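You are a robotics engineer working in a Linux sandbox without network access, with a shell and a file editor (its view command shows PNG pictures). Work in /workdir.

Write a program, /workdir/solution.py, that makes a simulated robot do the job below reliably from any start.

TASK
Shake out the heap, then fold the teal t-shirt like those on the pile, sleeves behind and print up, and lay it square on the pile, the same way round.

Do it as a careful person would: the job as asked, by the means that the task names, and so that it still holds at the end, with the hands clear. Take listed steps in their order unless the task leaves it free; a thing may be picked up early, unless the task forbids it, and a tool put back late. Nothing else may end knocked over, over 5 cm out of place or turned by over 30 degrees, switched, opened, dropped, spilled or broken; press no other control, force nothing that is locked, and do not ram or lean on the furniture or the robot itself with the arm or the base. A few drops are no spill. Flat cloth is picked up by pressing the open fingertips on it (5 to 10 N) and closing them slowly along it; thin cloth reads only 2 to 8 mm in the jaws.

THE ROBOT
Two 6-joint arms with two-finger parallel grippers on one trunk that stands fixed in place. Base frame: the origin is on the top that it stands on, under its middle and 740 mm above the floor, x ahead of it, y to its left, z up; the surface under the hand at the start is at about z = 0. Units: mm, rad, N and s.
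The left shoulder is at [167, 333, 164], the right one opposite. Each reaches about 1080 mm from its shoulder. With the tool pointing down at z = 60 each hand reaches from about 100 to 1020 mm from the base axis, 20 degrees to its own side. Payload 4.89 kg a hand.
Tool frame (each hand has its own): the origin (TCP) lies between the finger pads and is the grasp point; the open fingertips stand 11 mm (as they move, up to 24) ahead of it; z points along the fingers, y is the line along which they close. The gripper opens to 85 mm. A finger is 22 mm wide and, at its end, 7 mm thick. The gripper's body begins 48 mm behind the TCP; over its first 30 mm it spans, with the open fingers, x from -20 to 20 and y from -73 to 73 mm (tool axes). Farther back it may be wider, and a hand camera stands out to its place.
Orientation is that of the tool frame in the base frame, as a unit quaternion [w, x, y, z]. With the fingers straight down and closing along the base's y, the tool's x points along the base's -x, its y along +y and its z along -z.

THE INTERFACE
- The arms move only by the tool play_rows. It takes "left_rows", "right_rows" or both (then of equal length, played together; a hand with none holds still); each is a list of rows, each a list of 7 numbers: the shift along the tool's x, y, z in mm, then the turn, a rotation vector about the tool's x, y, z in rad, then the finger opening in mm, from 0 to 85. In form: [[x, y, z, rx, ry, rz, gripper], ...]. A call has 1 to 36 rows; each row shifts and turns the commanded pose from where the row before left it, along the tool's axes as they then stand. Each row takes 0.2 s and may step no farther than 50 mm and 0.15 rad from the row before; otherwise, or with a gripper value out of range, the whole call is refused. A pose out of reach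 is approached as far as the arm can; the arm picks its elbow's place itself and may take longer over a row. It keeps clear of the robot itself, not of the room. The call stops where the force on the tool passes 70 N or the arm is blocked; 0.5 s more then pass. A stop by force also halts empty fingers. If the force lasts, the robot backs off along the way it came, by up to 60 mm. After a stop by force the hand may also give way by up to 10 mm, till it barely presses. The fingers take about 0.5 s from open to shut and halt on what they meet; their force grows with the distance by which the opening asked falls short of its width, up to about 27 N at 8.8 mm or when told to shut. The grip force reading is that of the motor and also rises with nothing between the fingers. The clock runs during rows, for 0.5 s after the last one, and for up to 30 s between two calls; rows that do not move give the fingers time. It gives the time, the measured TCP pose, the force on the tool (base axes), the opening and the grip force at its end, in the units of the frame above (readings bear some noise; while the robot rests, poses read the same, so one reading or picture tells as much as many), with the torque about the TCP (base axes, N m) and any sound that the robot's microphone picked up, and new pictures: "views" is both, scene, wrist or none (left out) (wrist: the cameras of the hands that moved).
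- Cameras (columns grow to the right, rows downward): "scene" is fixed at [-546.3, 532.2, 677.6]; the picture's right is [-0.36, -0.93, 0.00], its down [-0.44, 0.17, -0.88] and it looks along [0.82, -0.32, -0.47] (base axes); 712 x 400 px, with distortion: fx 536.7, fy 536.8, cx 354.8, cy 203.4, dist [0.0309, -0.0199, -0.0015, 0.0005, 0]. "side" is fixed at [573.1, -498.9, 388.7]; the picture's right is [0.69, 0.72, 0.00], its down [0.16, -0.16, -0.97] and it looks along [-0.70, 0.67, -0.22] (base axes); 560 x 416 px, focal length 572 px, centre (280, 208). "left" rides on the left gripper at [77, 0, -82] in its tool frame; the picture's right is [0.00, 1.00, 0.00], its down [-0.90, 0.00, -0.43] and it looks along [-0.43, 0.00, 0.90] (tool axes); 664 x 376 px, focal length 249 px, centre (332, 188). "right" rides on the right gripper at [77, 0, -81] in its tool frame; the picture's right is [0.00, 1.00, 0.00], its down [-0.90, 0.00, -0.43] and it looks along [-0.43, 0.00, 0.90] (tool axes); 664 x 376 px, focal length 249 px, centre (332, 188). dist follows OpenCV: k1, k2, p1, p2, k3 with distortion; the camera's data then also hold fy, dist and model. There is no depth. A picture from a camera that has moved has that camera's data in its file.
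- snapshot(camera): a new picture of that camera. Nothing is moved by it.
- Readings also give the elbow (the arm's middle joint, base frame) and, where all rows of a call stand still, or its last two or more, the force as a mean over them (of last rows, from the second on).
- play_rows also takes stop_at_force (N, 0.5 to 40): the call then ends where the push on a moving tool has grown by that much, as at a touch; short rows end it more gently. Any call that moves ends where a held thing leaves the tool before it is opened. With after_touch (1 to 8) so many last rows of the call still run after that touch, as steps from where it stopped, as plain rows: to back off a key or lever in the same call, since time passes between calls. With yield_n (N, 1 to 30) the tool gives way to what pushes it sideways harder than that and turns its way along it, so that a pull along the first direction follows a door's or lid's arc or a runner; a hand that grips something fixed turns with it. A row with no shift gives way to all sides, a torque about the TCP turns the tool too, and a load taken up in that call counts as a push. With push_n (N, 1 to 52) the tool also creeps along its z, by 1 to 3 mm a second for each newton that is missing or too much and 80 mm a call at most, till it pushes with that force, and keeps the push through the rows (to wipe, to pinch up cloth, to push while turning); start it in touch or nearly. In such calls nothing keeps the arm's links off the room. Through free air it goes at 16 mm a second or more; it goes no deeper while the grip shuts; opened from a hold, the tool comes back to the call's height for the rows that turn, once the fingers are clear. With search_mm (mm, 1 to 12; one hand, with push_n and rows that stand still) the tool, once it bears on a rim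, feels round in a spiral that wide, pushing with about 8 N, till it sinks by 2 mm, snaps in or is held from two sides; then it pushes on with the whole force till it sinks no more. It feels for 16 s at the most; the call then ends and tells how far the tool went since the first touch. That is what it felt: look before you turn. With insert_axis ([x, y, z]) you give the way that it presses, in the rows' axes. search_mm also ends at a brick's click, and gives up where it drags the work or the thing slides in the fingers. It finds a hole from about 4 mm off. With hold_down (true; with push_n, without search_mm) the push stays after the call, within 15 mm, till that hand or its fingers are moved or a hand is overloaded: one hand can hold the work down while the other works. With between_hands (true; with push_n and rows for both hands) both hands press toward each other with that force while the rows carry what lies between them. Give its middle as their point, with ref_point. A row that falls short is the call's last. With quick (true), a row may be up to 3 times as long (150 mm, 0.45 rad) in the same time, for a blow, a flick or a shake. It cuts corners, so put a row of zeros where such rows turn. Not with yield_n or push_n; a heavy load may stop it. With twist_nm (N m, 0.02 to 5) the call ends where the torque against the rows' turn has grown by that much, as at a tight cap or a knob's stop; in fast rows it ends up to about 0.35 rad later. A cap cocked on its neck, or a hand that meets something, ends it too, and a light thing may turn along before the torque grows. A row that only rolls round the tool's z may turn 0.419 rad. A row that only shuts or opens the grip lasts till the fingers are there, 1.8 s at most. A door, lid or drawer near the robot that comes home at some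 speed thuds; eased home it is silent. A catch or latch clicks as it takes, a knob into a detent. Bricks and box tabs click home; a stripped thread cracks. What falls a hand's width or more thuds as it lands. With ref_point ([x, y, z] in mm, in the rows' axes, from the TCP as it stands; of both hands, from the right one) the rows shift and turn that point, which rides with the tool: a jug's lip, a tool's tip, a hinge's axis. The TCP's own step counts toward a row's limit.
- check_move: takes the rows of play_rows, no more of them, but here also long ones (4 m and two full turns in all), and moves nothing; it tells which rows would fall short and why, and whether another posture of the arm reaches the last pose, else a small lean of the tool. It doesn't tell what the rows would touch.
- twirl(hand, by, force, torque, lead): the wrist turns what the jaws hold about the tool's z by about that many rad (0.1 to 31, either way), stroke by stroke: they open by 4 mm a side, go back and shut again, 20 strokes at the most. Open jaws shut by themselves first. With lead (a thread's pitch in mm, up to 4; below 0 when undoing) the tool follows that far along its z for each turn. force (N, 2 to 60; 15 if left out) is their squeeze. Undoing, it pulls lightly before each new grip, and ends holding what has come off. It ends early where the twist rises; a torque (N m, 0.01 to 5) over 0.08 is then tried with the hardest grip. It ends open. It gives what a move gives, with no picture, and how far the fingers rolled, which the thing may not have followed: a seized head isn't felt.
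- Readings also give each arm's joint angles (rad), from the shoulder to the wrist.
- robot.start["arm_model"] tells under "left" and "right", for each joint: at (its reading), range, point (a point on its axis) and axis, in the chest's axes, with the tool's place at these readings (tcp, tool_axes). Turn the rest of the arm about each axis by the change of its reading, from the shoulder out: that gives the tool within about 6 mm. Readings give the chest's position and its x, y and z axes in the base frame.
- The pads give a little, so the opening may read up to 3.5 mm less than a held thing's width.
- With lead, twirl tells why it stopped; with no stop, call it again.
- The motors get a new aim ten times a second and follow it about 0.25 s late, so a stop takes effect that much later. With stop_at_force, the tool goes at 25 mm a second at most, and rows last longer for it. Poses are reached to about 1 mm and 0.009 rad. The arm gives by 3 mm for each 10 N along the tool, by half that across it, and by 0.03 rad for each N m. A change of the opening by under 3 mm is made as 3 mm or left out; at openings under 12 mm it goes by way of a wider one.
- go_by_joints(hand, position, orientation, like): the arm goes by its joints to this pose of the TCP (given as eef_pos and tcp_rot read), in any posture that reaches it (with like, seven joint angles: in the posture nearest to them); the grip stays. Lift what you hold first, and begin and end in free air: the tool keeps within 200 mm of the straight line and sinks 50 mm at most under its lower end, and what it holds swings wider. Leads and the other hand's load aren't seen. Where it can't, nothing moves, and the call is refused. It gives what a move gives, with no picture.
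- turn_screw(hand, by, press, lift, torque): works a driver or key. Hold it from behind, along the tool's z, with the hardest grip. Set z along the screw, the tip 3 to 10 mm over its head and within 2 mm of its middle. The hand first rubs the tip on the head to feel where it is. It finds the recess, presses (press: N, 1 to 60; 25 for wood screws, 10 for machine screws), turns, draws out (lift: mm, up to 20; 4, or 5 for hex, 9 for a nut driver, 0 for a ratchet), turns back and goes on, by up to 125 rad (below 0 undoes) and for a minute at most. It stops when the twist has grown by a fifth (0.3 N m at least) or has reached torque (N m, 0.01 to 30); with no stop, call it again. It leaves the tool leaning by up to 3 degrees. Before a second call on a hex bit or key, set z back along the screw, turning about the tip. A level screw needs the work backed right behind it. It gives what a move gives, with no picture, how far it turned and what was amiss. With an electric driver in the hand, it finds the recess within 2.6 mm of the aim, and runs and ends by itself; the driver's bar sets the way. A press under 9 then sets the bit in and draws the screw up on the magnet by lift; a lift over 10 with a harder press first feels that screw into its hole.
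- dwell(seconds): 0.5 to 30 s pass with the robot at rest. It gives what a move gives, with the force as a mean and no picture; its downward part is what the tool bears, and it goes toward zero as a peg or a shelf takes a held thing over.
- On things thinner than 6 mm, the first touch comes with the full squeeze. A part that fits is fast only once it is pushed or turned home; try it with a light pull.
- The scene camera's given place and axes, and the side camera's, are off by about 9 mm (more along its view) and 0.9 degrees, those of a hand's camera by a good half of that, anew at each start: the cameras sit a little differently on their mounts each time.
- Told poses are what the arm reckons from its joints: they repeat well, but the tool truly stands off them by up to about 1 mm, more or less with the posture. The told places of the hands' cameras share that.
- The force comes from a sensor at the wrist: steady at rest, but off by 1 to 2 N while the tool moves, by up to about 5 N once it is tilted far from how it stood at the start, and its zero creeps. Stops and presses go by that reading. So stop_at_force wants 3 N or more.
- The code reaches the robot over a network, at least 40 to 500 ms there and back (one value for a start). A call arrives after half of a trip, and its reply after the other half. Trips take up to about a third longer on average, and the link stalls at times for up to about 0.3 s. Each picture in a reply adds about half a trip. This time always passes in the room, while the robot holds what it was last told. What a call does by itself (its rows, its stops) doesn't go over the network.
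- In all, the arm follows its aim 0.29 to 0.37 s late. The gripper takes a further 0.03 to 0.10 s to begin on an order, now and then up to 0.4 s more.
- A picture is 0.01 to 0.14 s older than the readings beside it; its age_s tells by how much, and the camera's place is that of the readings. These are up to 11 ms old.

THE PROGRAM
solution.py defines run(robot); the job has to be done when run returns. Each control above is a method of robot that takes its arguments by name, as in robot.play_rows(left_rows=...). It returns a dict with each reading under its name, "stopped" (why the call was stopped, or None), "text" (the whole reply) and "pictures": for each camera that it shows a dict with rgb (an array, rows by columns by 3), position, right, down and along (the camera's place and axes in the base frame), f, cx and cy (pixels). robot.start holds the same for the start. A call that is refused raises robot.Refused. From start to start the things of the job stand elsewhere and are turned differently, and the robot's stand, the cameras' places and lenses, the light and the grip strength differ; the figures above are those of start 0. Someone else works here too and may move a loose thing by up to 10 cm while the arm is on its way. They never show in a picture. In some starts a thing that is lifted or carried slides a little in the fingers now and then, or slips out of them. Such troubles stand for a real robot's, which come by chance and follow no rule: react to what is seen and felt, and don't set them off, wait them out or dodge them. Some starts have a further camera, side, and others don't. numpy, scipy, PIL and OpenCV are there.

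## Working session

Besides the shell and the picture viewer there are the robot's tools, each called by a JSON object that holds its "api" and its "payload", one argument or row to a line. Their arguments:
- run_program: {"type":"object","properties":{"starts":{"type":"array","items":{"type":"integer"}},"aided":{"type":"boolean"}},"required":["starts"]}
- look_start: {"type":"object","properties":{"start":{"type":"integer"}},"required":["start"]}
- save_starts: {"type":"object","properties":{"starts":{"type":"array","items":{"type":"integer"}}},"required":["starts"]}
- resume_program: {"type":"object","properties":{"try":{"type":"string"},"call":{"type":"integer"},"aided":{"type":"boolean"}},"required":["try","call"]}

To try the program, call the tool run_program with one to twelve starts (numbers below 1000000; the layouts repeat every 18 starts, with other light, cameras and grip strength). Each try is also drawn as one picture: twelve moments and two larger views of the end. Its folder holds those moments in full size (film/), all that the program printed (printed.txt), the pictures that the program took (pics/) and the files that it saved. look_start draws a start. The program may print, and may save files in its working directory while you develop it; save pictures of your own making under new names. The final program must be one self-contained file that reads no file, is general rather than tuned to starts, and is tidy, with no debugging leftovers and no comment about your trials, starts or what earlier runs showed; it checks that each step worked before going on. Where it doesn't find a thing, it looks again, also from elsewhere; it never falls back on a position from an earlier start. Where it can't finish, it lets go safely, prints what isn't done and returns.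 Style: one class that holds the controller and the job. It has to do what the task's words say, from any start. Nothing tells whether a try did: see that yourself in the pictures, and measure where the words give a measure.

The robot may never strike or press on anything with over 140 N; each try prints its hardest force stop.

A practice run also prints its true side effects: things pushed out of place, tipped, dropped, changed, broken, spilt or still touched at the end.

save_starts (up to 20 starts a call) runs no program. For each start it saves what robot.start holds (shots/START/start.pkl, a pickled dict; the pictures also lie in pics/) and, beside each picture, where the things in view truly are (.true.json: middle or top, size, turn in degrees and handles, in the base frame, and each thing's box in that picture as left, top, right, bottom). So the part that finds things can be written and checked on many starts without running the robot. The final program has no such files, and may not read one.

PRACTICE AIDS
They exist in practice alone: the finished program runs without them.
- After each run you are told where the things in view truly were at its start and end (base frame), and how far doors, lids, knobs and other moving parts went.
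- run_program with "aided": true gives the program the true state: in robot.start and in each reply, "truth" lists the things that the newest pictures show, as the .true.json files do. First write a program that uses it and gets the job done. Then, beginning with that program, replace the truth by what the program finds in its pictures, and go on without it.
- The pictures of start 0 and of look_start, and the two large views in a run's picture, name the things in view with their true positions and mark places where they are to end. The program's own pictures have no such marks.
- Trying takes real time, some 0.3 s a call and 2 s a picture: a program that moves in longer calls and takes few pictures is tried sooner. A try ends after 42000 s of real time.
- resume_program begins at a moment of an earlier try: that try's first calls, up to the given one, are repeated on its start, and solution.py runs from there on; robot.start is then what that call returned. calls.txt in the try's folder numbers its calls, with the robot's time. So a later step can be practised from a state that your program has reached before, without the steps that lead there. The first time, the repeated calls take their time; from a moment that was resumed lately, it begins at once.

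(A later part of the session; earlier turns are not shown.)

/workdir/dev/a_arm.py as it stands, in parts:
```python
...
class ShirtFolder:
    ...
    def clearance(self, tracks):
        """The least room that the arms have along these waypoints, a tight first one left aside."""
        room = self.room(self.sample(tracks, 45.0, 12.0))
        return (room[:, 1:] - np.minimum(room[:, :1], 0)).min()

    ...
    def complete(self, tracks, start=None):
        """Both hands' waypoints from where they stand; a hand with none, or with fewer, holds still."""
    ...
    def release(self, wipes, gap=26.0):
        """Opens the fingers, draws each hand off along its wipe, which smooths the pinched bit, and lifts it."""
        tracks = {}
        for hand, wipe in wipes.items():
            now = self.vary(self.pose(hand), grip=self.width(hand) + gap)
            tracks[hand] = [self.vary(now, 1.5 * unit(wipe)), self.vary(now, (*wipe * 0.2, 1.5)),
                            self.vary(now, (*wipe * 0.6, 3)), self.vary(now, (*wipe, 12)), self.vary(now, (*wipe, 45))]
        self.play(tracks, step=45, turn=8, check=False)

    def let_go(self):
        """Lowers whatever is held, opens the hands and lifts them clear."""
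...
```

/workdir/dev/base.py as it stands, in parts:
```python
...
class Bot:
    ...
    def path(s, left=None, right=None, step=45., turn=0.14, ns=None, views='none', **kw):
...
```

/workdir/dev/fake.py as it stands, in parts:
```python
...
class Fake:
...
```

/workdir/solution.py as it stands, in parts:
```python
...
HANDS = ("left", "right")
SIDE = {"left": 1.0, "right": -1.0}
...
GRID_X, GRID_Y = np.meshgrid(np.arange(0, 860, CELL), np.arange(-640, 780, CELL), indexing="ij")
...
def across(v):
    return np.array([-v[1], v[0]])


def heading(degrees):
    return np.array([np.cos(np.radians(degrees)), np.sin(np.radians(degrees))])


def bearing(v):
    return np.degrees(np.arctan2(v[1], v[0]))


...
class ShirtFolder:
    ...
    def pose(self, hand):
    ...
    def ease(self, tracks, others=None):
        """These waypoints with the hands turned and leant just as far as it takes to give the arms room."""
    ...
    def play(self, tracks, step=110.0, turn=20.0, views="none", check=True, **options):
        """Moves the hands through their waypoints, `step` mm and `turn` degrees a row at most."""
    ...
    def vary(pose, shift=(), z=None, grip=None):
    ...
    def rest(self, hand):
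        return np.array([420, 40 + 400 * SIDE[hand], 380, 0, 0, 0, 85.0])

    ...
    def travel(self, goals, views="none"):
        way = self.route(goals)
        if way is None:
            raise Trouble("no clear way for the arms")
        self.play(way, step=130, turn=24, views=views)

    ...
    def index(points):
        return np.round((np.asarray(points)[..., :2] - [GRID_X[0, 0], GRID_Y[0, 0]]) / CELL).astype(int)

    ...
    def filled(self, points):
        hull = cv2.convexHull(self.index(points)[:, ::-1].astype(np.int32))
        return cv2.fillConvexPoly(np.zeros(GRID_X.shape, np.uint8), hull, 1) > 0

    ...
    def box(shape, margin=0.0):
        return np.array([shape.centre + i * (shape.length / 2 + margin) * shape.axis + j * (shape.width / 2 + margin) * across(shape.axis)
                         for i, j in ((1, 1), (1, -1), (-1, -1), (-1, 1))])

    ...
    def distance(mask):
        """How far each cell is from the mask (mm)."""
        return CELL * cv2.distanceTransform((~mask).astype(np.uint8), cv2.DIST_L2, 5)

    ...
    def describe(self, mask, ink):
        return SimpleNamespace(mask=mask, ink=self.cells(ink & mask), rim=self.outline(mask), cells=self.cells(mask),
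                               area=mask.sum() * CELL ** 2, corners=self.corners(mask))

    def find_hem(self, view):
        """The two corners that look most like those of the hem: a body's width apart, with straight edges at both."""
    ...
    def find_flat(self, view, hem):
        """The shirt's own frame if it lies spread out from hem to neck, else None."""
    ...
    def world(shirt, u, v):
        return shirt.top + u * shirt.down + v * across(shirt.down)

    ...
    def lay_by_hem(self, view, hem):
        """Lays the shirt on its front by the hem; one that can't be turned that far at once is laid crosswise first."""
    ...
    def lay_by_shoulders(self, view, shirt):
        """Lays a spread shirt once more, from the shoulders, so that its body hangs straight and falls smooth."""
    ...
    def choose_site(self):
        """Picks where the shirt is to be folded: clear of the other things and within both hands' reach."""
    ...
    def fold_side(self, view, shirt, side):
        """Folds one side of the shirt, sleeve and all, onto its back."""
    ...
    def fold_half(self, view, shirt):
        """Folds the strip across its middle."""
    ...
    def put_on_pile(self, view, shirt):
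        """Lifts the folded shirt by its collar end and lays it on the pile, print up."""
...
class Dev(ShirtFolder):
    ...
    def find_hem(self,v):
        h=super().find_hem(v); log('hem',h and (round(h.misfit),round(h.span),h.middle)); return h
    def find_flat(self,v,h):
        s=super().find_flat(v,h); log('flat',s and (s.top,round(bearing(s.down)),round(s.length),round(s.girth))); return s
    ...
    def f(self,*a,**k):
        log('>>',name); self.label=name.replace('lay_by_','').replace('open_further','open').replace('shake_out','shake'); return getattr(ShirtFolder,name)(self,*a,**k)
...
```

```bash
cd /workdir; cat dev/d_job.py; cat dev/dev.py dev/x1.py dev/build.sh
```

```text
    # ------------------------------------------------------------------ shaking out and spreading

    @staticmethod
    def spot(point, outward, closing=None, opening=38.0, lean=(0.0, 0.0)):
        """A place to pinch: the jaws close along `closing`, or across the outward direction."""
        return SimpleNamespace(point=np.array(point), outward=outward, opening=opening, lean=np.array(lean, float),
                               closing=across(outward) if closing is None else closing)

    def corner_spot(self, corner, depth=16.0, **options):
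        return self.spot(corner.point - depth * corner.outward, corner.outward, **options)

    def shake(self, hands):
        high = {h: self.pose(h) for h in hands}
        self.play({h: [self.vary(high[h], (0, 0, dz)) for dz in (-115, 0, -115, 0)] for h in hands}, step=149, check=False)
        self.check_hold(hands)

    def shake_out(self, view):
        """Lifts a bunched shirt by one corner, shakes it and draws it out across the table."""

        def sequel(grasps, spot_of):
            (hand, grasp), = grasps.items()
            side = SIDE[hand]
            yaw = grasp[YAW] + 0.6 * wrap(90 * side - bearing(spot_of[hand].outward))
            return {hand: [self.vary(grasp, z=60), [max(grasp[X], 330), grasp[Y], 300, grasp[YAW], 0, 0, 0],
                           [430, self.middle - 130 * side, 570, yaw, 20, -20 * side, 0],
                           [470, self.middle - 230 * side, 540, yaw, 20, -25 * side, 0],
                           [520, self.middle + 170 * side, 70, yaw, 0, 0, 0], [530, self.middle + 220 * side, 22, yaw, 0, 0, 0]]}

        for corner in sorted(view.corners, key=lambda c: c.share - 0.0005 * c.point[X] + 0.02 * self.random.normal()):
            plan = self.plan_grasp([self.corner_spot(corner, 17, opening=45)], sequel)
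            if plan:
                (hand, track), = plan[2].items()
                self.pinch(plan[0])
                self.play({hand: track[:3]}, step=90)
                self.shake([hand])
                self.play({hand: track[3:]}, step=70)
                self.held = [self.pose(hand)[:2]]
                self.release({hand: np.array([0.0, 8 * SIDE[hand]])})
                return
        raise Trouble("no corner of the heap is in reach")

    def lay_out(self, spots, end, go, length=470.0, order=None, line=90.0, turned=True, lean=0.0):
        """Lifts the shirt by two spots, pulls it taut, shakes it and lays it down, drawing it along `go` to `end`.

        `line` is the bearing from the right hand to the left one at the end. Returns False if it is out of reach.
        """
        centre = np.array([440.0, end[Y]]) if abs(go[X]) > 0.5 else np.array([end[X], end[Y] - 110 * go[Y]])

        def sequel(grasps, spot_of):
            left, right = grasps["left"], grasps["right"]
            start, span, first = (left[:2] + right[:2]) / 2, apart(left, right), wrap(bearing(left[:2] - right[:2]), 90)
            tracks = {h: [self.vary(grasps[h], z=60)] for h in HANDS}
            for hand, grasp in grasps.items():
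                twist = 0.8 * turned * wrap(first + 90 * (1 - SIDE[hand]) - bearing(spot_of[hand].outward))
                for part, z in ((0.15, 190), (0.4, 330), (0.7, 440), (1, 510)):
                    place = start + (centre - start) * part + SIDE[hand] * span / 2 * heading(first + (line - first) * part)
                    tracks[hand].append([*place, z, grasp[YAW] + (line - first + twist) * part, *grasp[LEAN] * (1 - part), 0])
                tracks[hand].append([*(place + end - centre), 20, tracks[hand][-1][YAW], 0, 0, 0])
            return tracks

        plan = self.plan_grasp(spots, sequel, order and [order])
        if plan is None:
            return False
        self.pinch(plan[0])
        self.play({h: track[:-1] for h, track in plan[2].items()}, step=80)
        self.check_hold(HANDS)
        span = self.stretch(heading(line))
        self.shake(HANDS)
        yaws = {h: track[-1][YAW] for h, track in plan[2].items()}
        self.play(self.lay_track(end, go, heading(line) * span / 2, length, yaws, lean), step=62)
        self.held = [self.pose(h)[:2] for h in HANDS]
        self.release({h: 14 * unit(go + 0.7 * SIDE[h] * heading(line)) for h in HANDS})
        return True

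    def stretch(self, line):
        """Draws the hands apart till the cloth between them is taut; returns how far apart they should stay."""
        now = self.poses()
        for reach in np.arange((620 - apart(now["left"], now["right"])) / 2, 5, -20):
            tracks = {h: [self.vary(now[h], SIDE[h] * reach * line)] for h in HANDS}
            if self.clearance(self.complete(tracks)) > -5:
                self.play(tracks, step=10, turn=8, check=False, stop_at_force=3)
                break
        self.check_hold(HANDS)
        span = apart(self.pose("left"), self.pose("right")) - 9
        self.slack = 9
        return span

    def lay_track(self, end, go, half, length, yaws, lean, floor=0.0, tail=70.0):
        """Waypoints that let hanging cloth down onto the table, bottom first, and draw it along to `end`."""
        top = min(self.pose(h)[Z] for h in HANDS)
        for run in length + 20 - length * np.array([0, 0.06, 0.12, 0.2, 0.3, 0.42, 0.55]):
            low = floor + min(length + 15, run + 60)
            stations = [(run, top), (run, min(top, low))]
            stations += [(run + (tail - run) * part, low + (floor + 0.6 * tail - low) * part) for part in (0.3, 0.65, 1)]
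            stations += [(0, floor + 12)]
            tracks = self.ease({h: [[*(end - go * back + SIDE[h] * half), z, yaws[h], *(-go * lean), 0] for back, z in stations]
                                for h in HANDS})
            if self.clearance(self.complete(tracks)) > -2:
                return tracks
        raise Trouble("no room to lay the shirt down")

    def open_further(self, view):
        """Lays the shirt out by the two corners that promise to open it most."""
        bunched, ranked = view.area < 80000, []
        for a, b in itertools.combinations(view.corners, 2):
            span = apart(a.point, b.point)
            share = ((view.cells - a.point) @ across(b.point - a.point) > 0).mean()
            score = min(span, 600 if bunched else 380) / 200 - 4 * (a.share + b.share) + 0.12 * self.random.normal()
            score -= 1.5 * (self.was_held(a) and self.was_held(b))
            score -= (1.0 if bunched else 4.0) * min(share, 1 - share) + 0.2 * (self.was_held(a) + self.was_held(b))
            if span > 170:
                ranked.append((score, a, b))
        end = np.array([min(self.wall - 65, 680), self.middle])
        for _, a, b in sorted(ranked, key=lambda entry: -entry[0])[:5]:
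            if self.lay_out([self.corner_spot(a), self.corner_spot(b)], end, heading(0)):
                return
        self.shake_out(view)

    def lay_by_hem(self, view, hem):
        """Lays the shirt on its front by the hem; one that can't be turned that far at once is laid crosswise first."""
        depth = (view.ink - hem.middle) @ hem.body
        if ((depth > 215) & (depth < 300)).sum() > 80:
            self.print_up = True
        elif ((view.cells - hem.middle) @ hem.body).max() > 300 and view.area > 100000 and not self.crosswise:
            self.print_up = False
        spots = [self.corner_spot(corner) for corner in hem.corners]
        order = HANDS if self.print_up else HANDS[::-1]
        way = self.site.down
        self.crosswise = False
        end = self.world(self.site, SHIRT_LENGTH - 14, 0)
        if self.lay_out(spots, end, way, order=order, line=bearing(across(way)), turned=self.print_up):
            self.print_up = False
            return
        end, go = np.array([self.wall - 290, np.clip(self.middle - 110, -20, 40)]), heading(-90)
        first = wrap(bearing((spots[0].point - spots[1].point) * (-1 if self.print_up else 1)), 90)
        for line in sorted((0.0, 180.0), key=lambda angle: abs(angle - first)):
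            turned = (line == 0) == (order == HANDS)
            if self.lay_out(spots, end, go, length=270, order=order[::-1], line=line, turned=turned):
                self.print_up, self.crosswise = self.print_up != turned, True
                return
        self.open_further(view)

    def lay_by_shoulders(self, view, shirt):
        """Lays a spread shirt once more, from the shoulders, so that its body hangs straight and falls smooth."""
        spots = []
        for side in (1, -1):
            point, outward = self.inset(view, self.world(shirt, 42, side * SHOULDER), 10)
            spots.append(self.spot(point, outward, **SHOULDER_STYLE(outward)))
        end = self.world(self.site, self.local(shirt, (spots[0].point + spots[1].point) / 2)[0], 0)
        if not self.lay_out(spots, end, -self.site.down, length=440, line=bearing(across(self.site.down)), turned=False, lean=10):
            raise Trouble("the shoulders are out of reach")

    def choose_site(self):
        """Picks where the shirt is to be folded: clear of the other things and within both hands' reach."""
        outline = np.array([(u, side * v) for side in (1, -1) for u, v in ((0, 60), (45, 160), (120, 250), (205, 205), (340, 175), (482, 175))])
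        best = None
        for x, y, angle in itertools.product(range(170, 270, 10), range(-60, 300, 10), range(-30, 31, 5)):
            site = SimpleNamespace(top=np.array([x, y], float), down=heading(angle))
            points = site.top + outline @ np.array([site.down, across(site.down)])
            cost = (np.maximum(45 - self.lookup(self.free, points), 0) ** 2).sum() / 20 + abs(angle) * 0.7 + abs(x - 220) * 0.2
            cost += (np.maximum(points[:, X] - self.wall + 55, 0) ** 2).sum() / 10
            for hand, other, sleeve, corner in (("left", "right", 2, 5), ("right", "left", 8, 11)):
                cost += max(apart(points[corner], self.base[other]) - 880, 0) ** 2 / 100
                cost += max(300 - apart(points[sleeve], self.base[hand]), 0) ** 2 / 100
            if best is None or cost < best[0]:
                best = cost, site
        self.site = best[1]
        gap = self.free[self.index((450, 0))[0]:self.index((600, 0))[0], self.index((0, self.pile.centre[Y]))[1]:].min(0)
        near = self.free[self.index((300, 0))[0]:self.index((600, 0))[0], self.index((0, self.pile.centre[Y]))[1]:].min(0)
        self.middle = self.pile.centre[Y] + CELL * np.argmax(near)

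    def spread(self):
        """Works on the shirt till it lies smooth on its front, ready to be folded; returns how it then lies."""
        finished = False
        for _ in range(14):
            view = self.look()
            hem = self.find_hem(view)
            shirt = self.find_flat(view, hem)
            ready = shirt is not None and len(view.ink) < 40 and shirt.down @ self.site.down > 0.9
            try:
                if ready and (finished or not SHOULDER) and apart(shirt.top, self.site.top) < 60:
                    return view, shirt
                finished = False
                if ready and SHOULDER:
                    self.lay_by_shoulders(view, shirt)
                    finished = True
                elif hem:
                    self.lay_by_hem(view, hem)
                elif view.area < 60000 and max(apart(c.point, view.rim).max() for c in view.corners) < 330:
                    self.shake_out(view)
                else:
                    self.open_further(view)
            except Trouble as trouble:
                self.recover(trouble)
        raise Trouble("the shirt could not be spread out")

    def recover(self, trouble):
        print("Trying again:", trouble)
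        self.held, self.crosswise = [], False
        self.let_go()

    # ------------------------------------------------------------------ folding

    def fold(self, spots, drop, taut=2.0):
        """Pinches at the two spots and carries each over, in an arch, to its target."""

        def sequel(grasps, spot_of):
            tracks = {}
            for hand, grasp in grasps.items():
                spot = spot_of[hand]
                away = unit(2 * spot.point - spots[0].point - spots[1].point)
                trip = spot.target + taut * away - spot.point
                tracks[hand] = []
                for part, rise in ((0.04, 0.2), (0.27, 0.62), (0.5, 0.8), (0.73, 0.62), (0.93, 0.22), (1, 0)):
                    place = grasp[:2] + (spot.point + trip - grasp[:2]) * part + taut * away * min(1, 3 * rise)
                    lean = grasp[LEAN] + (-unit(trip) * spot.end_lean - grasp[LEAN]) * min(1.15 * part, 1)
                    z = 6 + (drop - 6) * part + rise * np.linalg.norm(trip) / 2
                    tracks[hand].append([*place, z, grasp[YAW] + spot.spin * part, *lean, 0])
            return tracks

        plan = self.plan_grasp(spots, sequel)
        if plan is None:
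            raise Trouble("the fold is out of reach")
        grasps, spot_of, tracks = plan
        self.pinch(grasps)
        self.play(tracks, step=42, turn=12)
        self.check_hold(HANDS)
        self.release({h: WIPE * unit(spot.target - spot.point) for h, spot in spot_of.items()})

    def fold_side(self, view, shirt, side):
        """Folds one side of the shirt, sleeve and all, onto its back."""
        local, sideways = self.local(shirt, view.rim), side * across(shirt.down)
        sleeve = view.rim[(side * local[:, 1] - 0.45 * local[:, 0]).argmax()]
        corner = view.rim[(side * local[:, 1] + local[:, 0]).argmax()]
        if SIDE_STYLE == 0:
            spots = [self.spot(*self.inset(view, sleeve, 14), opening=36), self.spot(*self.inset(view, corner, 16))]
        else:
            u = self.local(shirt, corner)[0] - 28
            edge = self.edges(view, shirt, u)[int(side > 0)]
            spots = [self.spot(*self.inset(view, sleeve, 14), opening=36, lean=-20 * sideways),
                     self.spot(self.world(shirt, u, edge - 9 * side), sideways, opening=32, lean=-20 * sideways)]
        for spot in spots:
            u, v = self.local(shirt, spot.point)
            spot.target, spot.end_lean, spot.spin = self.world(shirt, u, side * (self.pile.width + FOLD_SLACK) - v), 35, 0
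        self.fold(spots, 13)

    def end_spots(self, view, shirt, u, way, lean):
        """Where to pinch through all layers at the two corners of a folded end that lies at `u` and faces `way`."""
        spots, outward = [], way * shirt.down
        for side, edge in zip((-1, 1), self.edges(view, shirt, u - 45 * way)):
            sideways = side * across(shirt.down)
            if END_STYLE == 0:
                diagonal = unit(outward + sideways)
                spots.append(self.spot(self.world(shirt, u, edge) - 20 * diagonal, diagonal, opening=52, lean=-lean * diagonal))
            else:
                spots.append(self.spot(self.world(shirt, u - 17 * way, edge - 9 * side), outward, opening=46, lean=-lean * outward))
        return spots

    def fold_half(self, view, shirt):
        """Folds the strip across its middle."""
        local = self.local(shirt, view.cells)
        bottom = np.percentile(local[np.abs(local[:, 1]) < 90, 0], 99.5) + 2
        spots = self.end_spots(view, shirt, bottom, 1, 12) if HALF == "B" else self.end_spots(view, shirt, 20, -1, 25)
        for spot in spots:
            u, v = self.local(shirt, spot.point)
            spot.target, spot.end_lean, spot.spin = self.world(shirt, bottom + 6 - u, v), 40, 0
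        self.fold(spots, 22)
        return bottom

    def put_on_pile(self, view, shirt):
        """Lifts the folded shirt by its collar end and lays it on the pile, print up."""
        spots = self.end_spots(view, shirt, 16, -1, 22)
        local = self.local(shirt, view.cells)
        first, last = np.percentile(local[:, 0], (0.5, 99.5))
        grip_at, off_middle = self.local(shirt, (spots[0].point + spots[1].point) / 2)
        length, pile = last - grip_at, self.pile
        end = pile.centre + pile.axis * ((first + last) / 2 - grip_at)
        line, span = bearing(across(pile.axis)), apart(spots[0].point, spots[1].point) + 2
        high = pile.top + length + 50

        def sequel(grasps, spot_of):
            left, right = grasps["left"], grasps["right"]
            start, first = (left[:2] + right[:2]) / 2, wrap(bearing(left[:2] - right[:2]), 90)
            lifted, over = start + shirt.down * length * 0.7, end - pile.axis * length * 0.6
            stations = [(start + shirt.down * 12, 45, 0, 0), ((start + lifted) / 2, high * 0.55, 0, 0.3), (lifted, high, 0, 0.6),
                        ((lifted + over) / 2, high, 0.5, 0.8), (over, high, 1, 1), (end, pile.top + 20, 1, 1)]
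            return {h: [[*(place + SIDE[h] * span / 2 * heading(first + (line - first) * turn)), z, grasp[YAW] + (line - first) * turn,
                         *(grasp[LEAN] + (-pile.axis * PILE_LEAN - grasp[LEAN]) * tilt), 0] for place, z, turn, tilt in stations]
                    for h, grasp in grasps.items()}

        plan = self.plan_grasp(spots, sequel)
        if plan is None:
            raise Trouble("the pile is out of reach")
        self.pinch(plan[0])
        self.play({h: track[:-2] for h, track in plan[2].items()}, step=55, turn=14)
        self.check_hold(HANDS)
        yaws = {h: track[-1][YAW] for h, track in plan[2].items()}
        tracks = self.lay_track(end, pile.axis, heading(line) * span / 2, length, yaws, PILE_LEAN, pile.top + 6, 45)
        self.play({h: track[:1] for h, track in tracks.items()}, step=55, turn=14)
        self.play({h: track[1:] for h, track in tracks.items()}, step=42, turn=12)
        self.release({h: WIPE * pile.axis for h in HANDS})


# =========================== development only ===========================
import os, time, pickle, traceback, glob
START = int(os.getcwd().split('start')[-1].split('_')[0]) if 'start' in os.getcwd() else -1
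def log(*a):
    with open('log.txt','a') as f: print(*[np.round(x,1).tolist() if isinstance(x,(np.ndarray,float)) else x for x in a],file=f)
class Dev(ShirtFolder):
    T0=time.time(); k=0; crosswise=False
    def __init__(self,robot):
        if 'arm_model' not in robot.start: robot.start['arm_model']={h:{'point':[[60,420*SIDE[h],0]]} for h in HANDS}
        super().__init__(robot); self.label=''
    def truth(self):
        for t in self.state.get('truth',[]):
            if t['name']=='teal t-shirt': return t
    def send(self,**call):
        super().send(**call); L=self.state
        log('#%d t=%.1f w=%d'%(self.robot._n-1,L['time_s'],time.time()-self.T0),(L['stopped'] or '').split(';')[0][:60],*[f"{h[0]}:{self.pose(h)[:6].round().astype(int).tolist()} F{L[h+'_ft_force']} g{L[h+'_grip_width']}".replace(', ',',') for h in HANDS],*[l[:140] for l in L['text'].split('\n') if 'reach' in l or 'sound' in l or 'leant' in l])
        t=self.truth()
        if t: log('   T',*[str(np.round(x).astype(int).tolist()).replace(', ',',') for x in (t['own_corners'],t['neck'])],t['lies_open'],t['top_z'])
    def photograph(self,goals):
        p=super().photograph(goals); self.last=p; return p
    def dump(self,label,**extra):
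        self.k+=1
        pics=[dict(rgb=p.rgb,position=p.place,right=p.axes[:,0],down=p.axes[:,1],along=p.axes[:,2],f=p.f,cx=p.centre[0],cy=p.centre[1]) for p in self.last.values()]
        keep={k:v for k,v in vars(self).items() if k not in ('robot','state','last','free','clutter')}; keep['clutter']=np.packbits(self.clutter)
        pickle.dump(dict(pics=pics,truth=self.state.get('truth'),call=self.robot._n-1,label=label,self=keep,**extra),open('look%02d.pkl'%self.k,'wb')); log('dump',self.k,label)
    def restore(self,f):
        d=pickle.load(open(f,'rb')); vars(self).update(d['self']); self.clutter=np.unpackbits(self.clutter)[:GRID_X.size].reshape(GRID_X.shape)>0
        self.free=self.distance(self.clutter|self.filled(self.box(self.pile,6))); return d
    def look(self):
        v=super().look(); self.dump(self.label); t=self.truth() or {}
        log('LOOK area',v.area,'open',t.get('lies_open'),'ink',len(v.ink)); return v
    def pinch(self,grasps,*a,**k):
        log('PINCH',*[(h,p.round().astype(int).tolist()) for h,p in grasps.items()]); super().pinch(grasps,*a,**k)
    def recover(self,t):
        log('TROUBLE',str(t)); print('T:',str(t)[:40],end=' | '); self.held,self.crosswise=[],False; self.let_go()
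    def find_hem(self,v):
        h=super().find_hem(v); log('hem',h and (round(h.misfit),round(h.span),h.middle)); return h
    def find_flat(self,v,h):
        s=super().find_flat(v,h); log('flat',s and (s.top,round(bearing(s.down)),round(s.length),round(s.girth))); return s
def _wrap(name):
    def f(self,*a,**k):
        log('>>',name); self.label=name.replace('lay_by_','').replace('open_further','open').replace('shake_out','shake'); return getattr(ShirtFolder,name)(self,*a,**k)
    setattr(Dev,name,f)
for _n in ('shake_out','open_further','lay_by_hem','lay_by_shoulders','fold_side','fold_half','put_on_pile'): _wrap(_n)
SHOULDER=(148,0,148,148,120,148)[START%6]
SHOULDER_STYLE=(lambda o:dict(opening=32)) if START%6 in (0,3,4) else (lambda o:dict(opening=34,closing=o))
SIDE_STYLE=START%2; END_STYLE=START//2%2; HALF='B' if START%3 else 'C'; WIPE=20; FOLD_SLACK=10; PILE_LEAN=40
def run(robot):
    J=Dev(robot)
    try:
        J.survey(); J.choose_site(); p=J.pile; J.dump('pile')
        log('pile',p.centre,bearing(p.axis),p.length,p.width,p.top,'wall',J.wall,'site',J.site.top,bearing(J.site.down),'middle',J.middle)
        view,shirt=J.spread()
        for side in (1,-1):
            J.fold_side(view,shirt,side); view=J.look()
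            log('edges',*[J.edges(view,shirt,u) for u in (40,120,240,350,450)])
        bottom=J.fold_half(view,shirt); view=J.look()
        if HALF=='C':
            up=shirt.down; neck=J.local(shirt,view.cells)[:,0]; shirt=SimpleNamespace(top=J.world(shirt,np.percentile(neck,99.8),0),down=-up)
        J.put_on_pile(view,shirt)
        J.photograph({"right": (p.centre[X] + 90, p.centre[Y], 330, 0, -18, 0),"left": (p.centre[X] + 115, p.centre[Y] + 330, 330, 0, -18, -20)}); J.dump('end',lines=[J.box(p)]); print('done',J.k)
    except Trouble as e: print('TROUBLE',e); log('TROUBLE',str(e))
    except Exception: log(traceback.format_exc()); print('CRASH')
cd /workdir; cat dev/a_arm.py dev/b_see.py dev/c_shirt.py dev/d_job.py dev/dev.py dev/$1.py > solution.py
```

```bash
cd /workdir; cat dev/fake.py tmp/dry.py dev/looks.py; ls runs | tail -30; ls shots; ls runs/010_start0
```

```text
"""Kinematic stand-in for the robot: no cloth; replays given pictures."""
import numpy as np, pickle, sys
from scipy.spatial.transform import Rotation as Rot
sys.path.insert(0,'/workdir/dev')
import kin
class Fake:
    class Refused(Exception): pass
    def __init__(s,start=0,looks=None):
        s.start=pickle.load(open(f'/workdir/shots/{start}/start.pkl','rb')); s.st=dict(s.start); s._n=1; s.looks=looks or []; s.t=0
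        s.q={h:np.array(s.start[h+'_joint angles'])[kin.IDX] for h in ('left','right')}
    def play_rows(s,left_rows=None,right_rows=None,views='none',quick=False,**kw):
        s._n+=1; st=dict(s.st); st['stopped']=None; st['text']=''
        for h,rows in (('left',left_rows),('right',right_rows)):
            if rows is None: continue
            assert len(rows)<=36
            w,x,y,z=st[h+'_tcp_rot']; R=Rot.from_quat([x,y,z,w]).as_matrix(); p=np.array(st[h+'_eef_pos'],float)
            for k,r in enumerate(rows):
                assert np.linalg.norm(r[:3])<=(150 if quick else 50) and np.linalg.norm(r[3:6])<=(.45 if quick else .15),(r,quick)
                assert not(quick and 'push_n' in kw)
                p=p+R@r[:3]; R=R@Rot.from_rotvec(r[3:6]).as_matrix()
                s.q[h],e=kin.ik(h,p,R,s.q[h])
                if e>3: print('   IK FAIL',h,p.round(),e)
                if 'stop_at_force' in kw and abs(r[2])<1 and k>=3: break
            x,y,z,w=Rot.from_matrix(R).as_quat(); st[h+'_tcp_rot']=[w,x,y,z]; st[h+'_eef_pos']=p.tolist(); st[h+'_grip_width']=max(rows[-1][6],4.)
            st[h+'_joint angles']=np.insert(s.q[h],2,0).tolist(); n=len(rows)
        s.t+=n*.2+.8; st['time_s']=s.t
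        if views!='none' and s.looks:
            L=s.looks.pop(0) if len(s.looks)>1 else s.looks[0]; st['pictures']=L['pictures']; st['truth']=L['truth']
        s.st=st; return st
import sys,os,runpy,pickle
os.makedirs('/workdir/tmp/start1',exist_ok=True); os.chdir('/workdir/tmp/start1'); sys.path.insert(0,'/workdir/dev')
import fake
if os.path.exists('log.txt'): os.remove('log.txt')
r=fake.Fake(int(sys.argv[1]) if len(sys.argv)>1 else 1)
runpy.run_path('/workdir/solution.py')['run'](r); print(r.t)
"""usage: looks.py out cols res rundir[:k,k] ...   montage of merged plan views of the dumped looks"""
import sys, glob, pickle, numpy as np, cv2, os
sys.path.insert(0,'/workdir/dev')
import viz
def merged(pics,res,xr=(100,790),yr=(-330,520),z=2):
    xs=np.arange(xr[1],xr[0],-res); ys=np.arange(yr[1],yr[0],-res)
    X,Y=np.meshgrid(xs,ys,indexing='ij'); P=np.stack([X,Y,np.full_like(X,z)],-1)
    best=np.full(X.shape,1e9); out=np.zeros(X.shape+(3,),np.float32)
    for c in pics:
        d=P-c['position']; dep=np.maximum(d@c['along'],1); u=d@c['right']/dep; v=d@c['down']/dep
        col=c['cx']+c['f']*u-.5; row=c['cy']+c['f']*v-.5
        H,W=c['rgb'].shape[:2]
        valid=(col>0)&(col<W-1)&(row>0)&(row<H-1)&((v<0.13)|((np.abs(u)<0.27)&(v<0.62))|(v<0.13+0.62*(np.abs(u)-0.62)))
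        im=cv2.remap(c['rgb'].astype('f4'),col.astype('f4'),row.astype('f4'),cv2.INTER_CUBIC)
        s=im[valid&(X>150)&(X<720)][::5]; g=s[np.ptp(s,axis=1)<0.3*s.max(1)]; im=im/np.median(g if len(g)>100 else s,axis=0)*170
        cost=np.where(valid,np.linalg.norm(d,axis=-1),1e8); m=cost<best; out[m]=im[m]; best=np.minimum(best,cost)
    out[best>=1e8]*=0.3
    return (255*(out.clip(0,255)/255)**0.7).astype(np.uint8),(lambda p:(int((yr[1]-p[1])/res),int((xr[1]-p[0])/res)))
def tile(f,res,**k):
    d=pickle.load(open(f,'rb')); im,px=merged(d['pics'],res,**k); im=im.copy()
    for t in d.get('truth') or []:
        if t['name']=='teal t-shirt':
            for i,c in enumerate(t['own_corners']): cv2.circle(im,px(c),3,(255,0,0) if i<2 else (0,0,255),1)
            cv2.circle(im,px(t['neck']),3,(255,0,255),1)
    for p in d.get('marks',[]): cv2.drawMarker(im,px(p),(255,255,0),cv2.MARKER_CROSS,7)
    for l in d.get('lines',[]): cv2.polylines(im,[np.array([px(p) for p in l])],True,(255,255,0),1)
    cv2.putText(im,f.split('/')[-2][4:].replace('start','s')+':'+f[-6:-4]+' #%d'%d['call']+' '+d.get('label',''),(2,12),0,0.42,(0,0,0),1)
    return im
def montage(ims,cols,out):
    H=max(i.shape[0] for i in ims);W=max(i.shape[1] for i in ims); rows=-(-len(ims)//cols); M=np.zeros((rows*(H+2),cols*(W+2),3),np.uint8)
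    for k,i in enumerate(ims): M[k//cols*(H+2):k//cols*(H+2)+i.shape[0],k%cols*(W+2):k%cols*(W+2)+i.shape[1]]=i
    viz.save(out,M)
if __name__=='__main__':
    out,cols,res=sys.argv[1],int(sys.argv[2]),float(sys.argv[3]); ims=[]
    kw={}
    if os.environ.get('XR'): kw['xr']=eval(os.environ['XR'])
    if os.environ.get('YR'): kw['yr']=eval(os.environ['YR'])
    for a in sys.argv[4:]:
        r,_,ks=a.partition(':'); fs=sorted(glob.glob(r+'/look*.pkl'))
        if ks: fs=[fs[int(k)-1] if int(k)>0 else fs[int(k)] for k in ks.split(',') if abs(int(k))<=len(fs)]
        ims+=[tile(f,res,**kw) for f in fs]
        if os.environ.get('PAD'): ims+=[np.zeros((2,2,3),np.uint8)]*(-len(fs)%cols)
    montage(ims,cols,out)
008_start0
008_start1
008_start10
008_start11
008_start2
008_start3
008_start4
008_start5
008_start6
008_start7
008_start8
008_start9
009_start0
009_start1
009_start10
009_start11
009_start2
009_start3
009_start4
009_start5
009_start6
009_start7
009_start8
009_start9
010_start0
010_start14
010_start15
010_start2
010_start8
010_start9
0
1
10
11
12
13
14
15
16
17
2
3
4
5
6
7
8
9
calls.txt
film
film.png
log.txt
look01.pkl
pics
printed.txt
solution.py
```

```bash
cd /workdir; cat > tmp/dry2.py <<'EOF'
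import sys,os,runpy,pickle,time,json,glob
import numpy as np, cv2
from types import SimpleNamespace as NS
os.makedirs('/workdir/tmp/start1',exist_ok=True); os.chdir('/workdir/tmp/start1'); sys.path.insert(0,'/workdir/dev')
import fake
if os.path.exists('log.txt'): os.remove('log.txt')
src=open('/workdir/solution.py').read()
G={'__name__':'sol'}; exec(compile(src,'solution.py','exec'),G); globals().update({k:v for k,v in G.items() if k not in('__name__','time','os','glob')})
PILES={0:(381,-218,-70),1:(270,-270,-92),2:(429,-318,-101),3:(323,-231,-117),4:(344,-334,-94),5:(372,-346,-90),6:(315,-322,-94),8:(334,-367,-95),9:(309,-350,-80),10:(298,-344,-114),11:(290,-273,-90),13:(312,-374,-88),14:(246,-202,-119),15:(449,-352,-74),16:(313,-284,-81),17:(265,-257,-80)}
TUBS={0:(311,527,12),1:(329,591,-1),2:(394,498,-7),3:(334,581,0),4:(364,486,-1),5:(337,472,9),6:(416,493,9),10:(417,449,10),11:(409,612,0),14:(324,590,10),15:(394,482,23),17:(401,588,-17)}
HALFT=[(0,56),(42,148),(122,258),(205,200),(195,172),(482,172)]
TEMPL=np.array([(13,0)]+HALFT+[(u,-v) for u,v in HALFT[::-1]],float)
def poly(J,pts):
    return cv2.fillPoly(np.zeros(GRID_X.shape,np.uint8),[J.index(pts)[:,::-1].astype(np.int32)],1)>0
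def mkview(J,top,ang,uv=TEMPL,ink=False):
    d=heading(ang); pts=np.array(top)+uv@np.array([d,across(d)]); m=poly(J,pts)
    k=poly(J,np.array(top)+np.array([(110,-60),(110,60),(225,60),(225,-60)])@np.array([d,across(d)])) if ink else m&False
    return J.describe(m,k)
def setup(s):
    r=fake.Fake(s); J=Dev(r); x,y,a=PILES[s]
    J.pile=NS(centre=np.array([x,y],float),axis=heading(a+90),length=234,width=203,top=62.); J.wall=735 if s in(0,3) else 785
    tx,ty,ta=TUBS.get(s,(380,500,0)); tub=J.filled(J.box(NS(centre=np.array([tx,ty]),axis=heading(ta),length=288,width=218)))
    J.clutter=np.maximum.accumulate(tub|(GRID_Y>600),axis=1); J.free=J.distance(J.clutter|J.filled(J.box(J.pile,6))); J.clutter_top=62
    J.choose_site(); return r,J
def step(J,r,name,f):
    t=time.process_time(); t0=r.t
    J.play({h:[J.vary(J.pose(h),z=max(J.pose(h)[2],160),grip=85)] for h in HANDS},check=False)
    try: J.photograph0({h:(450,J.middle+140*SIDE[h],490,0,-9,0) for h in HANDS})
    except Trouble as e: print('  [look]',e,end='')
    try: res=f(); msg='ok'
    except Trouble as e: msg='FAIL '+str(e); res=None
    print(f' {name}:{msg}({time.process_time()-t:.1f}s,{r.t-t0:.0f})',end='',flush=True); return res
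def photograph0(self,goals):
    goals = self.ease({h: [[*goals[h], 85.0] if h in goals else self.rest(h)] for h in HANDS})
    self.travel({h: goals[h][0] for h in HANDS})
Dev.photograph0=photograph0
if __name__=='__main__':
  for s in map(int,sys.argv[2].split(',')) if len(sys.argv)>2 else PILES:
    r,J=setup(s); print('\ns',s,'site',J.site.top,round(bearing(J.site.down)),'mid',J.middle,end='')
    a=bearing(J.site.down); what=sys.argv[1]
    if 'h' in what:
      for ink in (False,True):
        v=mkview(J,(200,J.middle),0,ink=ink); hem=J.find_hem(v); J.crosswise=False
        step(J,r,'hemfar%d'%ink,lambda:J.lay_by_hem(v,hem)); print('x' if J.crosswise else '',end='')
        v=mkview(J,(680,J.middle),180,ink=ink); hem=J.find_hem(v); J.crosswise=False
        step(J,r,'hemnear%d'%ink,lambda:J.lay_by_hem(v,hem)); print('x' if J.crosswise else '',end='')
    v=mkview(J,J.site.top,a); hem=J.find_hem(v); shirt=J.find_flat(v,hem)
    if 's' in what:
        G['SHOULDER']=148
        step(J,r,'shoulder',lambda:J.lay_by_shoulders(v,shirt))
    if 'f' in what:
      for st in (0,1):
        G['SIDE_STYLE']=st
        for side in (1,-1): step(J,r,'side%d%+d'%(st,side),lambda:J.fold_side(v,shirt,side))
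    strip=np.array([(13,0),(0,56),(22,103),(482,103),(482,-103),(22,-103),(0,-56)],float); half=strip.copy(); half[3:5,0]=240
    if 'b' in what:
      for st in (0,1):
        for H in 'BC':
          G['END_STYLE']=st; G['HALF']=H; v2=mkview(J,J.site.top,a,strip)
          step(J,r,'half%d%s'%(st,H),lambda:J.fold_half(v2,shirt))
    if 'p' in what:
      for st in (0,1):
        G['END_STYLE']=st
        v2=mkview(J,J.site.top,a,half); step(J,r,'pile%dB'%st,lambda:J.put_on_pile(v2,shirt))
        sh=NS(top=J.world(shirt,482,0),down=-shirt.down); v2=mkview(J,sh.top,a+180,half); step(J,r,'pile%dC'%st,lambda:J.put_on_pile(v2,sh))
  print()
EOF
sh dev/build.sh x1; timeout 550 python3 tmp/dry2.py hsfbp 0,1,10,14 2>&1 | tail -30
```

```text
s 0 site [180. 160.] -10 mid 168.0 hemfar0:ok(0.3s,20)x hemnear0:ok(0.1s,23) hemfar1:ok(0.1s,22) hemnear1:ok(0.9s,19)x shoulder:ok(0.3s,24) side0+1:ok(0.2s,13) side0-1:ok(0.1s,13) side1+1:FAIL the fold is out of reach(0.8s,3) side1-1:ok(0.1s,12) half0B:ok(0.2s,15) half0C:ok(0.2s,14) half1B:ok(0.2s,14) half1C:ok(0.2s,14) pile0B:ok(0.1s,18) pile0C:ok(0.1s,19) pile1B:ok(0.1s,18) pile1C:ok(0.1s,18)
s 1 site [220. 160.] -20 mid 158.0 hemfar0:ok(0.7s,19)x hemnear0:ok(0.1s,23) hemfar1:ok(0.1s,23) hemnear1:ok(1.0s,20)x shoulder:ok(0.2s,24) side0+1:ok(0.1s,13) side0-1:ok(0.1s,13) side1+1:ok(0.1s,13) side1-1:ok(0.1s,13) half0B:ok(0.2s,15) half0C:ok(0.2s,14) half1B:ok(0.2s,14) half1C:ok(0.2s,14) pile0B:ok(0.2s,18) pile0C:ok(0.1s,18) pile1B:ok(0.2s,18) pile1C:ok(0.1s,18)
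s 10 site [220. 120.] -25 mid 54.0 hemfar0:ok(0.6s,20)x hemnear0:ok(0.1s,23) hemfar1:ok(0.1s,23) hemnear1:ok(0.6s,20)x shoulder:ok(0.2s,24) side0+1:ok(0.1s,13) side0-1:ok(0.1s,13) side1+1:ok(0.1s,13) side1-1:ok(0.1s,13) half0B:ok(0.2s,15) half0C:ok(0.2s,14) half1B:ok(0.2s,14) half1C:ok(0.2s,14)   IK FAIL left [ 449. -307.  146.] 86.54184708155941
 pile0B:ok(0.3s,18)   IK FAIL left [ 449. -307.  181.] 202.1200596105039
   IK FAIL left [ 449. -308.  146.] 109.86771710460064
 pile0C:ok(0.3s,18)   IK FAIL left [ 449. -308.  181.] 234.2406356290183
   IK FAIL left [ 448. -303.  146.] 103.50064591932981
 pile1B:ok(0.3s,18)   IK FAIL left [ 448. -303.  181.] 234.2267823130494
   IK FAIL left [ 449. -301.  146.] 70.57592936191335
 pile1C:ok(0.3s,18)
s 14 site [220. 270.] -30 mid 202.0 hemfar0:ok(0.7s,19)x hemnear0:ok(0.1s,23) hemfar1:ok(0.2s,23) hemnear1:ok(0.6s,20)x shoulder:ok(0.2s,24) side0+1:ok(0.1s,13) side0-1:ok(0.2s,13) side1+1:ok(0.1s,14) side1-1:ok(0.1s,13) half0B:ok(0.3s,15) half0C:ok(0.2s,14) half1B:ok(0.3s,14) half1C:ok(0.2s,15) pile0B:ok(0.2s,18) pile0C:ok(0.2s,18) pile1B:ok(0.2s,19) pile1C:ok(0.2s,18)
```

```bash
cd /workdir; timeout 570 python3 tmp/dry2.py hsfbp 2,3,4,5,6,8,9,11,13,15,16,17 2>&1 | sed -E 's/ [a-zA-Z0-9+-]+:ok\([0-9.]+s,[0-9]+\)x?//g' | tail -50
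```

```text
   IK FAIL left [474. 162. 340.] 848.4155922959424
   IK FAIL left [456. 120. 340.] 839.3049650271828
   IK FAIL left [439.  77. 339.] 829.692212153332
   IK FAIL left [421.  34. 339.] 820.1620041865597
   IK FAIL left [380.   4. 339.] 815.461832917075
   IK FAIL left [340. -27. 338.] 810.8587887315445
   IK FAIL left [299. -58. 338.] 806.3942694637103
   IK FAIL left [258. -89. 337.] 802.1727591717964
   IK FAIL left [258. -89. 308.] 794.6844016357873
   IK FAIL left [ 283. -102.  279.] 782.2587745429717
   IK FAIL left [ 307. -114.  250.] 771.5290941551625
   IK FAIL left [ 326. -124.  227.] 764.3247881367778
   IK FAIL left [ 345. -133.  204.] 758.2908573718106
   IK FAIL left [ 364. -143.  182.] 753.380153031774
   IK FAIL left [ 383. -153.  159.] 749.5895066246918
   IK FAIL left [ 402. -162.  136.] 746.944393418511
   IK FAIL left [ 420. -172.  113.] 745.4677802641737
   IK FAIL left [ 440. -181.  106.] 758.6486104486277
   IK FAIL left [ 460. -190.  100.] 772.634766173245
   IK FAIL left [ 461. -191.  100.] 773.7932668382524
   IK FAIL left [ 463. -192.  101.] 774.2766722516675
   IK FAIL left [ 471. -196.  103.] 774.7181572305713
   IK FAIL left [ 478. -199.  112.] 775.4355200436326
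   IK FAIL left [ 478. -199.  145.] 777.3572935607865

s 4 site [220.  90.] -10 mid 76.0   IK FAIL left [ 475. -246.  143.] 64.89982681124486
   IK FAIL left [ 475. -246.  178.] 206.76972061384663
   IK FAIL left [ 475. -247.  143.] 74.35695615926141

s 5 site [220.  80.] -10 mid 58.0   IK FAIL left [ 499. -253.  144.] 35.63592296092701
   IK FAIL left [ 499. -253.  179.] 153.49359858323012
   IK FAIL left [ 498. -255.  180.] 128.81947585183724
   IK FAIL left [ 496. -247.  179.] 19.50603360513022

s 6 site [220. 110.] -15 mid 74.0
s 8 site [220.  30.] 0 mid 69.0   IK FAIL left [ 467. -287.  145.] 71.51151770439063
   IK FAIL left [ 467. -287.  180.] 185.23271005288265
   IK FAIL left [ 467. -286.  145.] 75.69878418435798
   IK FAIL left [ 467. -286.  180.] 191.6547846789758
   IK FAIL left [ 466. -281.  144.] 85.6803696287869
   IK FAIL left [ 466. -281.  179.] 201.78361678696174
   IK FAIL left [ 467. -280.  143.] 66.91946341874842

s 9 site [220.  70.] -10 mid 84.0 side1+1:FAIL the fold is out of reach(0.8s,3)
s 11 site [220. 160.] -20 mid 167.0
s 13 site [220.  30.] 0 mid 64.0
s 15 site [220.  20.] 0 mid 56.0   IK FAIL left [ 543. -225.  178.] 62.295547047482145

s 16 site [210. 130.] -15 mid 116.0
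s 17 site [210. 170.] -20 mid 155.0
```

```bash
cd /workdir; python3 - <<'EOF'
import re
p='dev/a_arm.py'; s=open(p).read()
s=s.replace("""        self.play(tracks, step=45, turn=8, check=False)

    def let_go""","""        if self.clearance(self.complete(tracks)) < -3:
            tracks = self.ease(tracks)
        self.play(tracks, step=45, turn=8, check=False)

    def let_go""")
open(p,'w').write(s)
EOF
sh dev/build.sh x1; timeout 570 python3 tmp/dry2.py hsfbp 2,3,10,8 2>&1 | cut -c1-400| head -30
```

```text
s 2 site [210.  90.] -10 mid 90.0 hemfar0:ok(0.7s,20)x hemnear0:ok(0.1s,23) hemfar1:ok(0.1s,22) hemnear1:ok(0.6s,19)x shoulder:ok(0.2s,24) side0+1:ok(0.1s,13) side0-1:ok(0.1s,13) side1+1:ok(0.1s,13) side1-1:ok(0.1s,14) half0B:ok(0.2s,16) half0C:ok(0.2s,15) half1B:ok(0.2s,15) half1C:ok(0.3s,14) pile0B:ok(0.3s,18) pile0C:ok(0.3s,18) pile1B:ok(0.3s,18) pile1C:ok(0.3s,18)
s 3 site [170. 220.] -20 mid 193.0 hemfar0:ok(0.3s,20)x hemnear0:ok(0.3s,23) hemfar1:ok(0.3s,23) hemnear1:ok(0.7s,20)x shoulder:ok(0.3s,24) side0+1:ok(0.1s,13) side0-1:ok(0.2s,13)  [look] no clear way for the arms side1+1:FAIL the fold is out of reach(0.9s,1)  [look] no clear way for the arms side1-1:ok(0.2s,11) half0B:ok(0.3s,17) half0C:ok(0.2s,14) half1B:ok(0.3s,16) half1C:ok(0.2s,16) pile0B:ok(
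  File "/workdir/tmp/dry2.py", line 64, in <module>
    v2=mkview(J,J.site.top,a,half); step(J,r,'pile%dB'%st,lambda:J.put_on_pile(v2,shirt))
                                    ~~~~^^^^^^^^^^^^^^^^^^^^^^^^^^^^^^^^^^^^^^^^^^^^^^^^^
  File "/workdir/tmp/dry2.py", line 30, in step
    try: res=f(); msg='ok'
             ~^^
  File "/workdir/tmp/dry2.py", line 64, in <lambda>
    v2=mkview(J,J.site.top,a,half); step(J,r,'pile%dB'%st,lambda:J.put_on_pile(v2,shirt))
                                                                 ~~~~~~~~~~~~~^^^^^^^^^^
  File "solution.py", line 1086, in f
    log('>>',name); self.label=name.replace('lay_by_','').replace('open_further','open').replace('shake_out','shake'); return getattr(ShirtFolder,name)(self,*a,**k)
                                                                                                                              ~~~~~~~~~~~~~~~~~~~~~~~~~^^^^^^^^^^^^^
  File "solution.py", line 1042, in put_on_pile
    self.release({h: WIPE * pile.axis for h in HANDS})
    ~~~~~~~~~~~~^^^^^^^^^^^^^^^^^^^^^^^^^^^^^^^^^^^^^^
  File "solution.py", line 368, in release
    self.play(tracks, step=45, turn=8, check=False)
    ~~~~~~~~~^^^^^^^^^^^^^^^^^^^^^^^^^^^^^^^^^^^^^^
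  File "solution.py", line 226, in play
    self.send(**part, views=views if first + 36 >= count else "none", **options)
    ~~~~~~~~~^^^^^^^^^^^^^^^^^^^^^^^^^^^^^^^^^^^^^^^^^^^^^^^^^^^^^^^^^^^^^^^^^^^
  File "solution.py", line 1059, in send
    super().send(**call); L=self.state
    ~~~~~~~~~~~~^^^^^^^^
  File "solution.py", line 237, in send
    self.state = self.robot.play_rows(**call)
                 ~~~~~~~~~~~~~~~~~~~~^^^^^^^^
```

```bash
cd /workdir; timeout 570 python3 tmp/dry2.py hsfbp 3 2>&1 | tail -3 | cut -c1-300; grep -n -A14 'fold_side' tmp/start1/log.txt | sed -n 15,50p | cut -c1-200; tail -8 tmp/start1/log.txt | cut -c1-220
```

```text
    assert np.linalg.norm(r[:3])<=(150 if quick else 50) and np.linalg.norm(r[3:6])<=(.45 if quick else .15),(r,quick)
           ^^^^^^^^^^^^^^^^^^^^^^^^^^^^^^^^^^^^^^^^^^^^^^^^^^^^^^^^^^^^^^^^^^^^^^^^^^^^^^^^^^^^^^^^^^^^^^^^^
AssertionError: ([16.62615590480569, 5.985107994792333, -27.85027271930852, 0.1111412280348532, 0.015751705101697492, 0.102016533768371, 30.0], False)
83-#63 t=133.8 w=2  l:[596,9,13,-65,-13,-34] F[0.0,0.0,0.0] g4.0 r:[295,207,13,58,-13,-32] F[0.0,0.0,0.0] g4.0
84-#64 t=135.6 w=2  l:[603,28,58,-65,-13,-34] F[0.0,0.0,0.0] g30.0 r:[302,226,58,58,-13,-32] F[0.0,0.0,0.0] g30.0
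85-#65 t=136.6 w=2  l:[603,28,160,-65,-13,-34] F[0.0,0.0,0.0] g85.0 r:[302,226,160,58,-13,-32] F[0.0,0.0,0.0] g85.0
86:>> fold_side
87-#66 t=137.6 w=3  l:[603,28,160,-65,-13,-34] F[0.0,0.0,0.0] g85.0 r:[302,226,160,58,-13,-32] F[0.0,0.0,0.0] g85.0
88:>> fold_side
89-PINCH ('right', [207, -45, 0, 60, 12, 21, 36]) ('left', [543, -82, 0, -110, 8, 23, 32])
90-#67 t=139.4 w=3  l:[543,-82,27,-110,8,23] F[0.0,0.0,0.0] g32.0 r:[207,-45,27,60,12,21] F[0.0,0.0,0.0] g36.0
91-#68 t=141.2 w=3  l:[543,-82,3,-110,8,23] F[0.0,0.0,0.0] g32.0 r:[207,-45,2,60,12,21] F[0.0,0.0,0.0] g36.0
92-#69 t=143.0 w=3  l:[542,-83,3,-110,8,23] F[0.0,0.0,0.0] g4.0 r:[208,-44,2,60,12,21] F[0.0,0.0,0.0] g4.0
93-#70 t=146.0 w=3  l:[582,18,13,-110,-13,-33] F[0.0,0.0,0.0] g4.0 r:[295,207,13,60,-12,-33] F[0.0,0.0,0.0] g4.0
94-#71 t=147.8 w=3  l:[588,37,58,-110,-13,-33] F[0.0,0.0,0.0] g30.0 r:[302,226,58,60,-12,-33] F[0.0,0.0,0.0] g30.0
95-#72 t=148.8 w=3  l:[588,37,160,-110,-13,-33] F[0.0,0.0,0.0] g85.0 r:[302,226,160,60,-12,-33] F[0.0,0.0,0.0] g85.0
96-#73 t=151.2 w=3  l:[450,333,490,0,-9,0] F[0.0,0.0,0.0] g85.0 r:[450,53,490,0,-9,0] F[0.0,0.0,0.0] g85.0
97->> fold_half
98-PINCH ('right', [576, -18, 0, 115, -5, 11, 52]) ('left', [641, 145, 0, 25, 0, 0, 52])
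99-#74 t=153.4 w=3  l:[641,145,20,25,0,0] F[0.0,0.0,0.0] g52.0 r:[576,-18,22,115,-5,11] F[0.0,0.0,0.0] g52.0
100-#75 t=155.2 w=3  l:[641,145,-5,25,0,0] F[0.0,0.0,0.0] g52.0 r:[576,-18,-2,115,-5,11] F[0.0,0.0,0.0] g52.0
101-#76 t=157.0 w=3  l:[642,145,-5,25,0,0] F[0.0,0.0,0.0] g4.0 r:[575,-17,-2,115,-5,11] F[0.0,0.0,0.0] g4.0
102-#77 t=162.2 w=3  l:[221,300,22,-4,-5,14] F[0.0,0.0,0.0] g4.0 r:[157,126,22,88,7,-2] F[0.0,0.0,0.0] g4.0
>> put_on_pile
PINCH ('right', [176, 116, 0, 160, 11, -4, 46]) ('left', [226, 302, 0, -20, -11, 4, 46])
#120 t=252.6 w=5  l:[226,302,23,-20,-11,4] F[0.0,0.0,0.0] g46.0 r:[176,116,23,160,11,-4] F[0.0,0.0,0.0] g46.0
#121 t=254.4 w=5  l:[226,302,-1,-20,-11,4] F[0.0,0.0,0.0] g46.0 r:[176,116,-1,160,11,-4] F[0.0,0.0,0.0] g46.0
#122 t=256.2 w=5  l:[228,301,-1,-20,-11,4] F[0.0,0.0,0.0] g4.0 r:[175,117,-1,160,11,-4] F[0.0,0.0,0.0] g4.0
#123 t=259.4 w=5  l:[349,62,318,-26,-31,15] F[0.0,0.0,0.0] g4.0 r:[280,-118,318,154,-26,14] F[0.0,0.0,0.0] g4.0
#124 t=261.0 w=5  l:[245,-83,318,-30,-36,18] F[0.0,0.0,0.0] g4.0 r:[157,-255,318,143,-36,18] F[0.0,0.0,0.0] g4.0
#125 t=264.0 w=5  l:[446,-185,80,-25,-32,19] F[0.0,0.0,0.0] g4.0 r:[359,-358,80,144,-33,16] F[0.0,0.0,0.0] g4.0
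```

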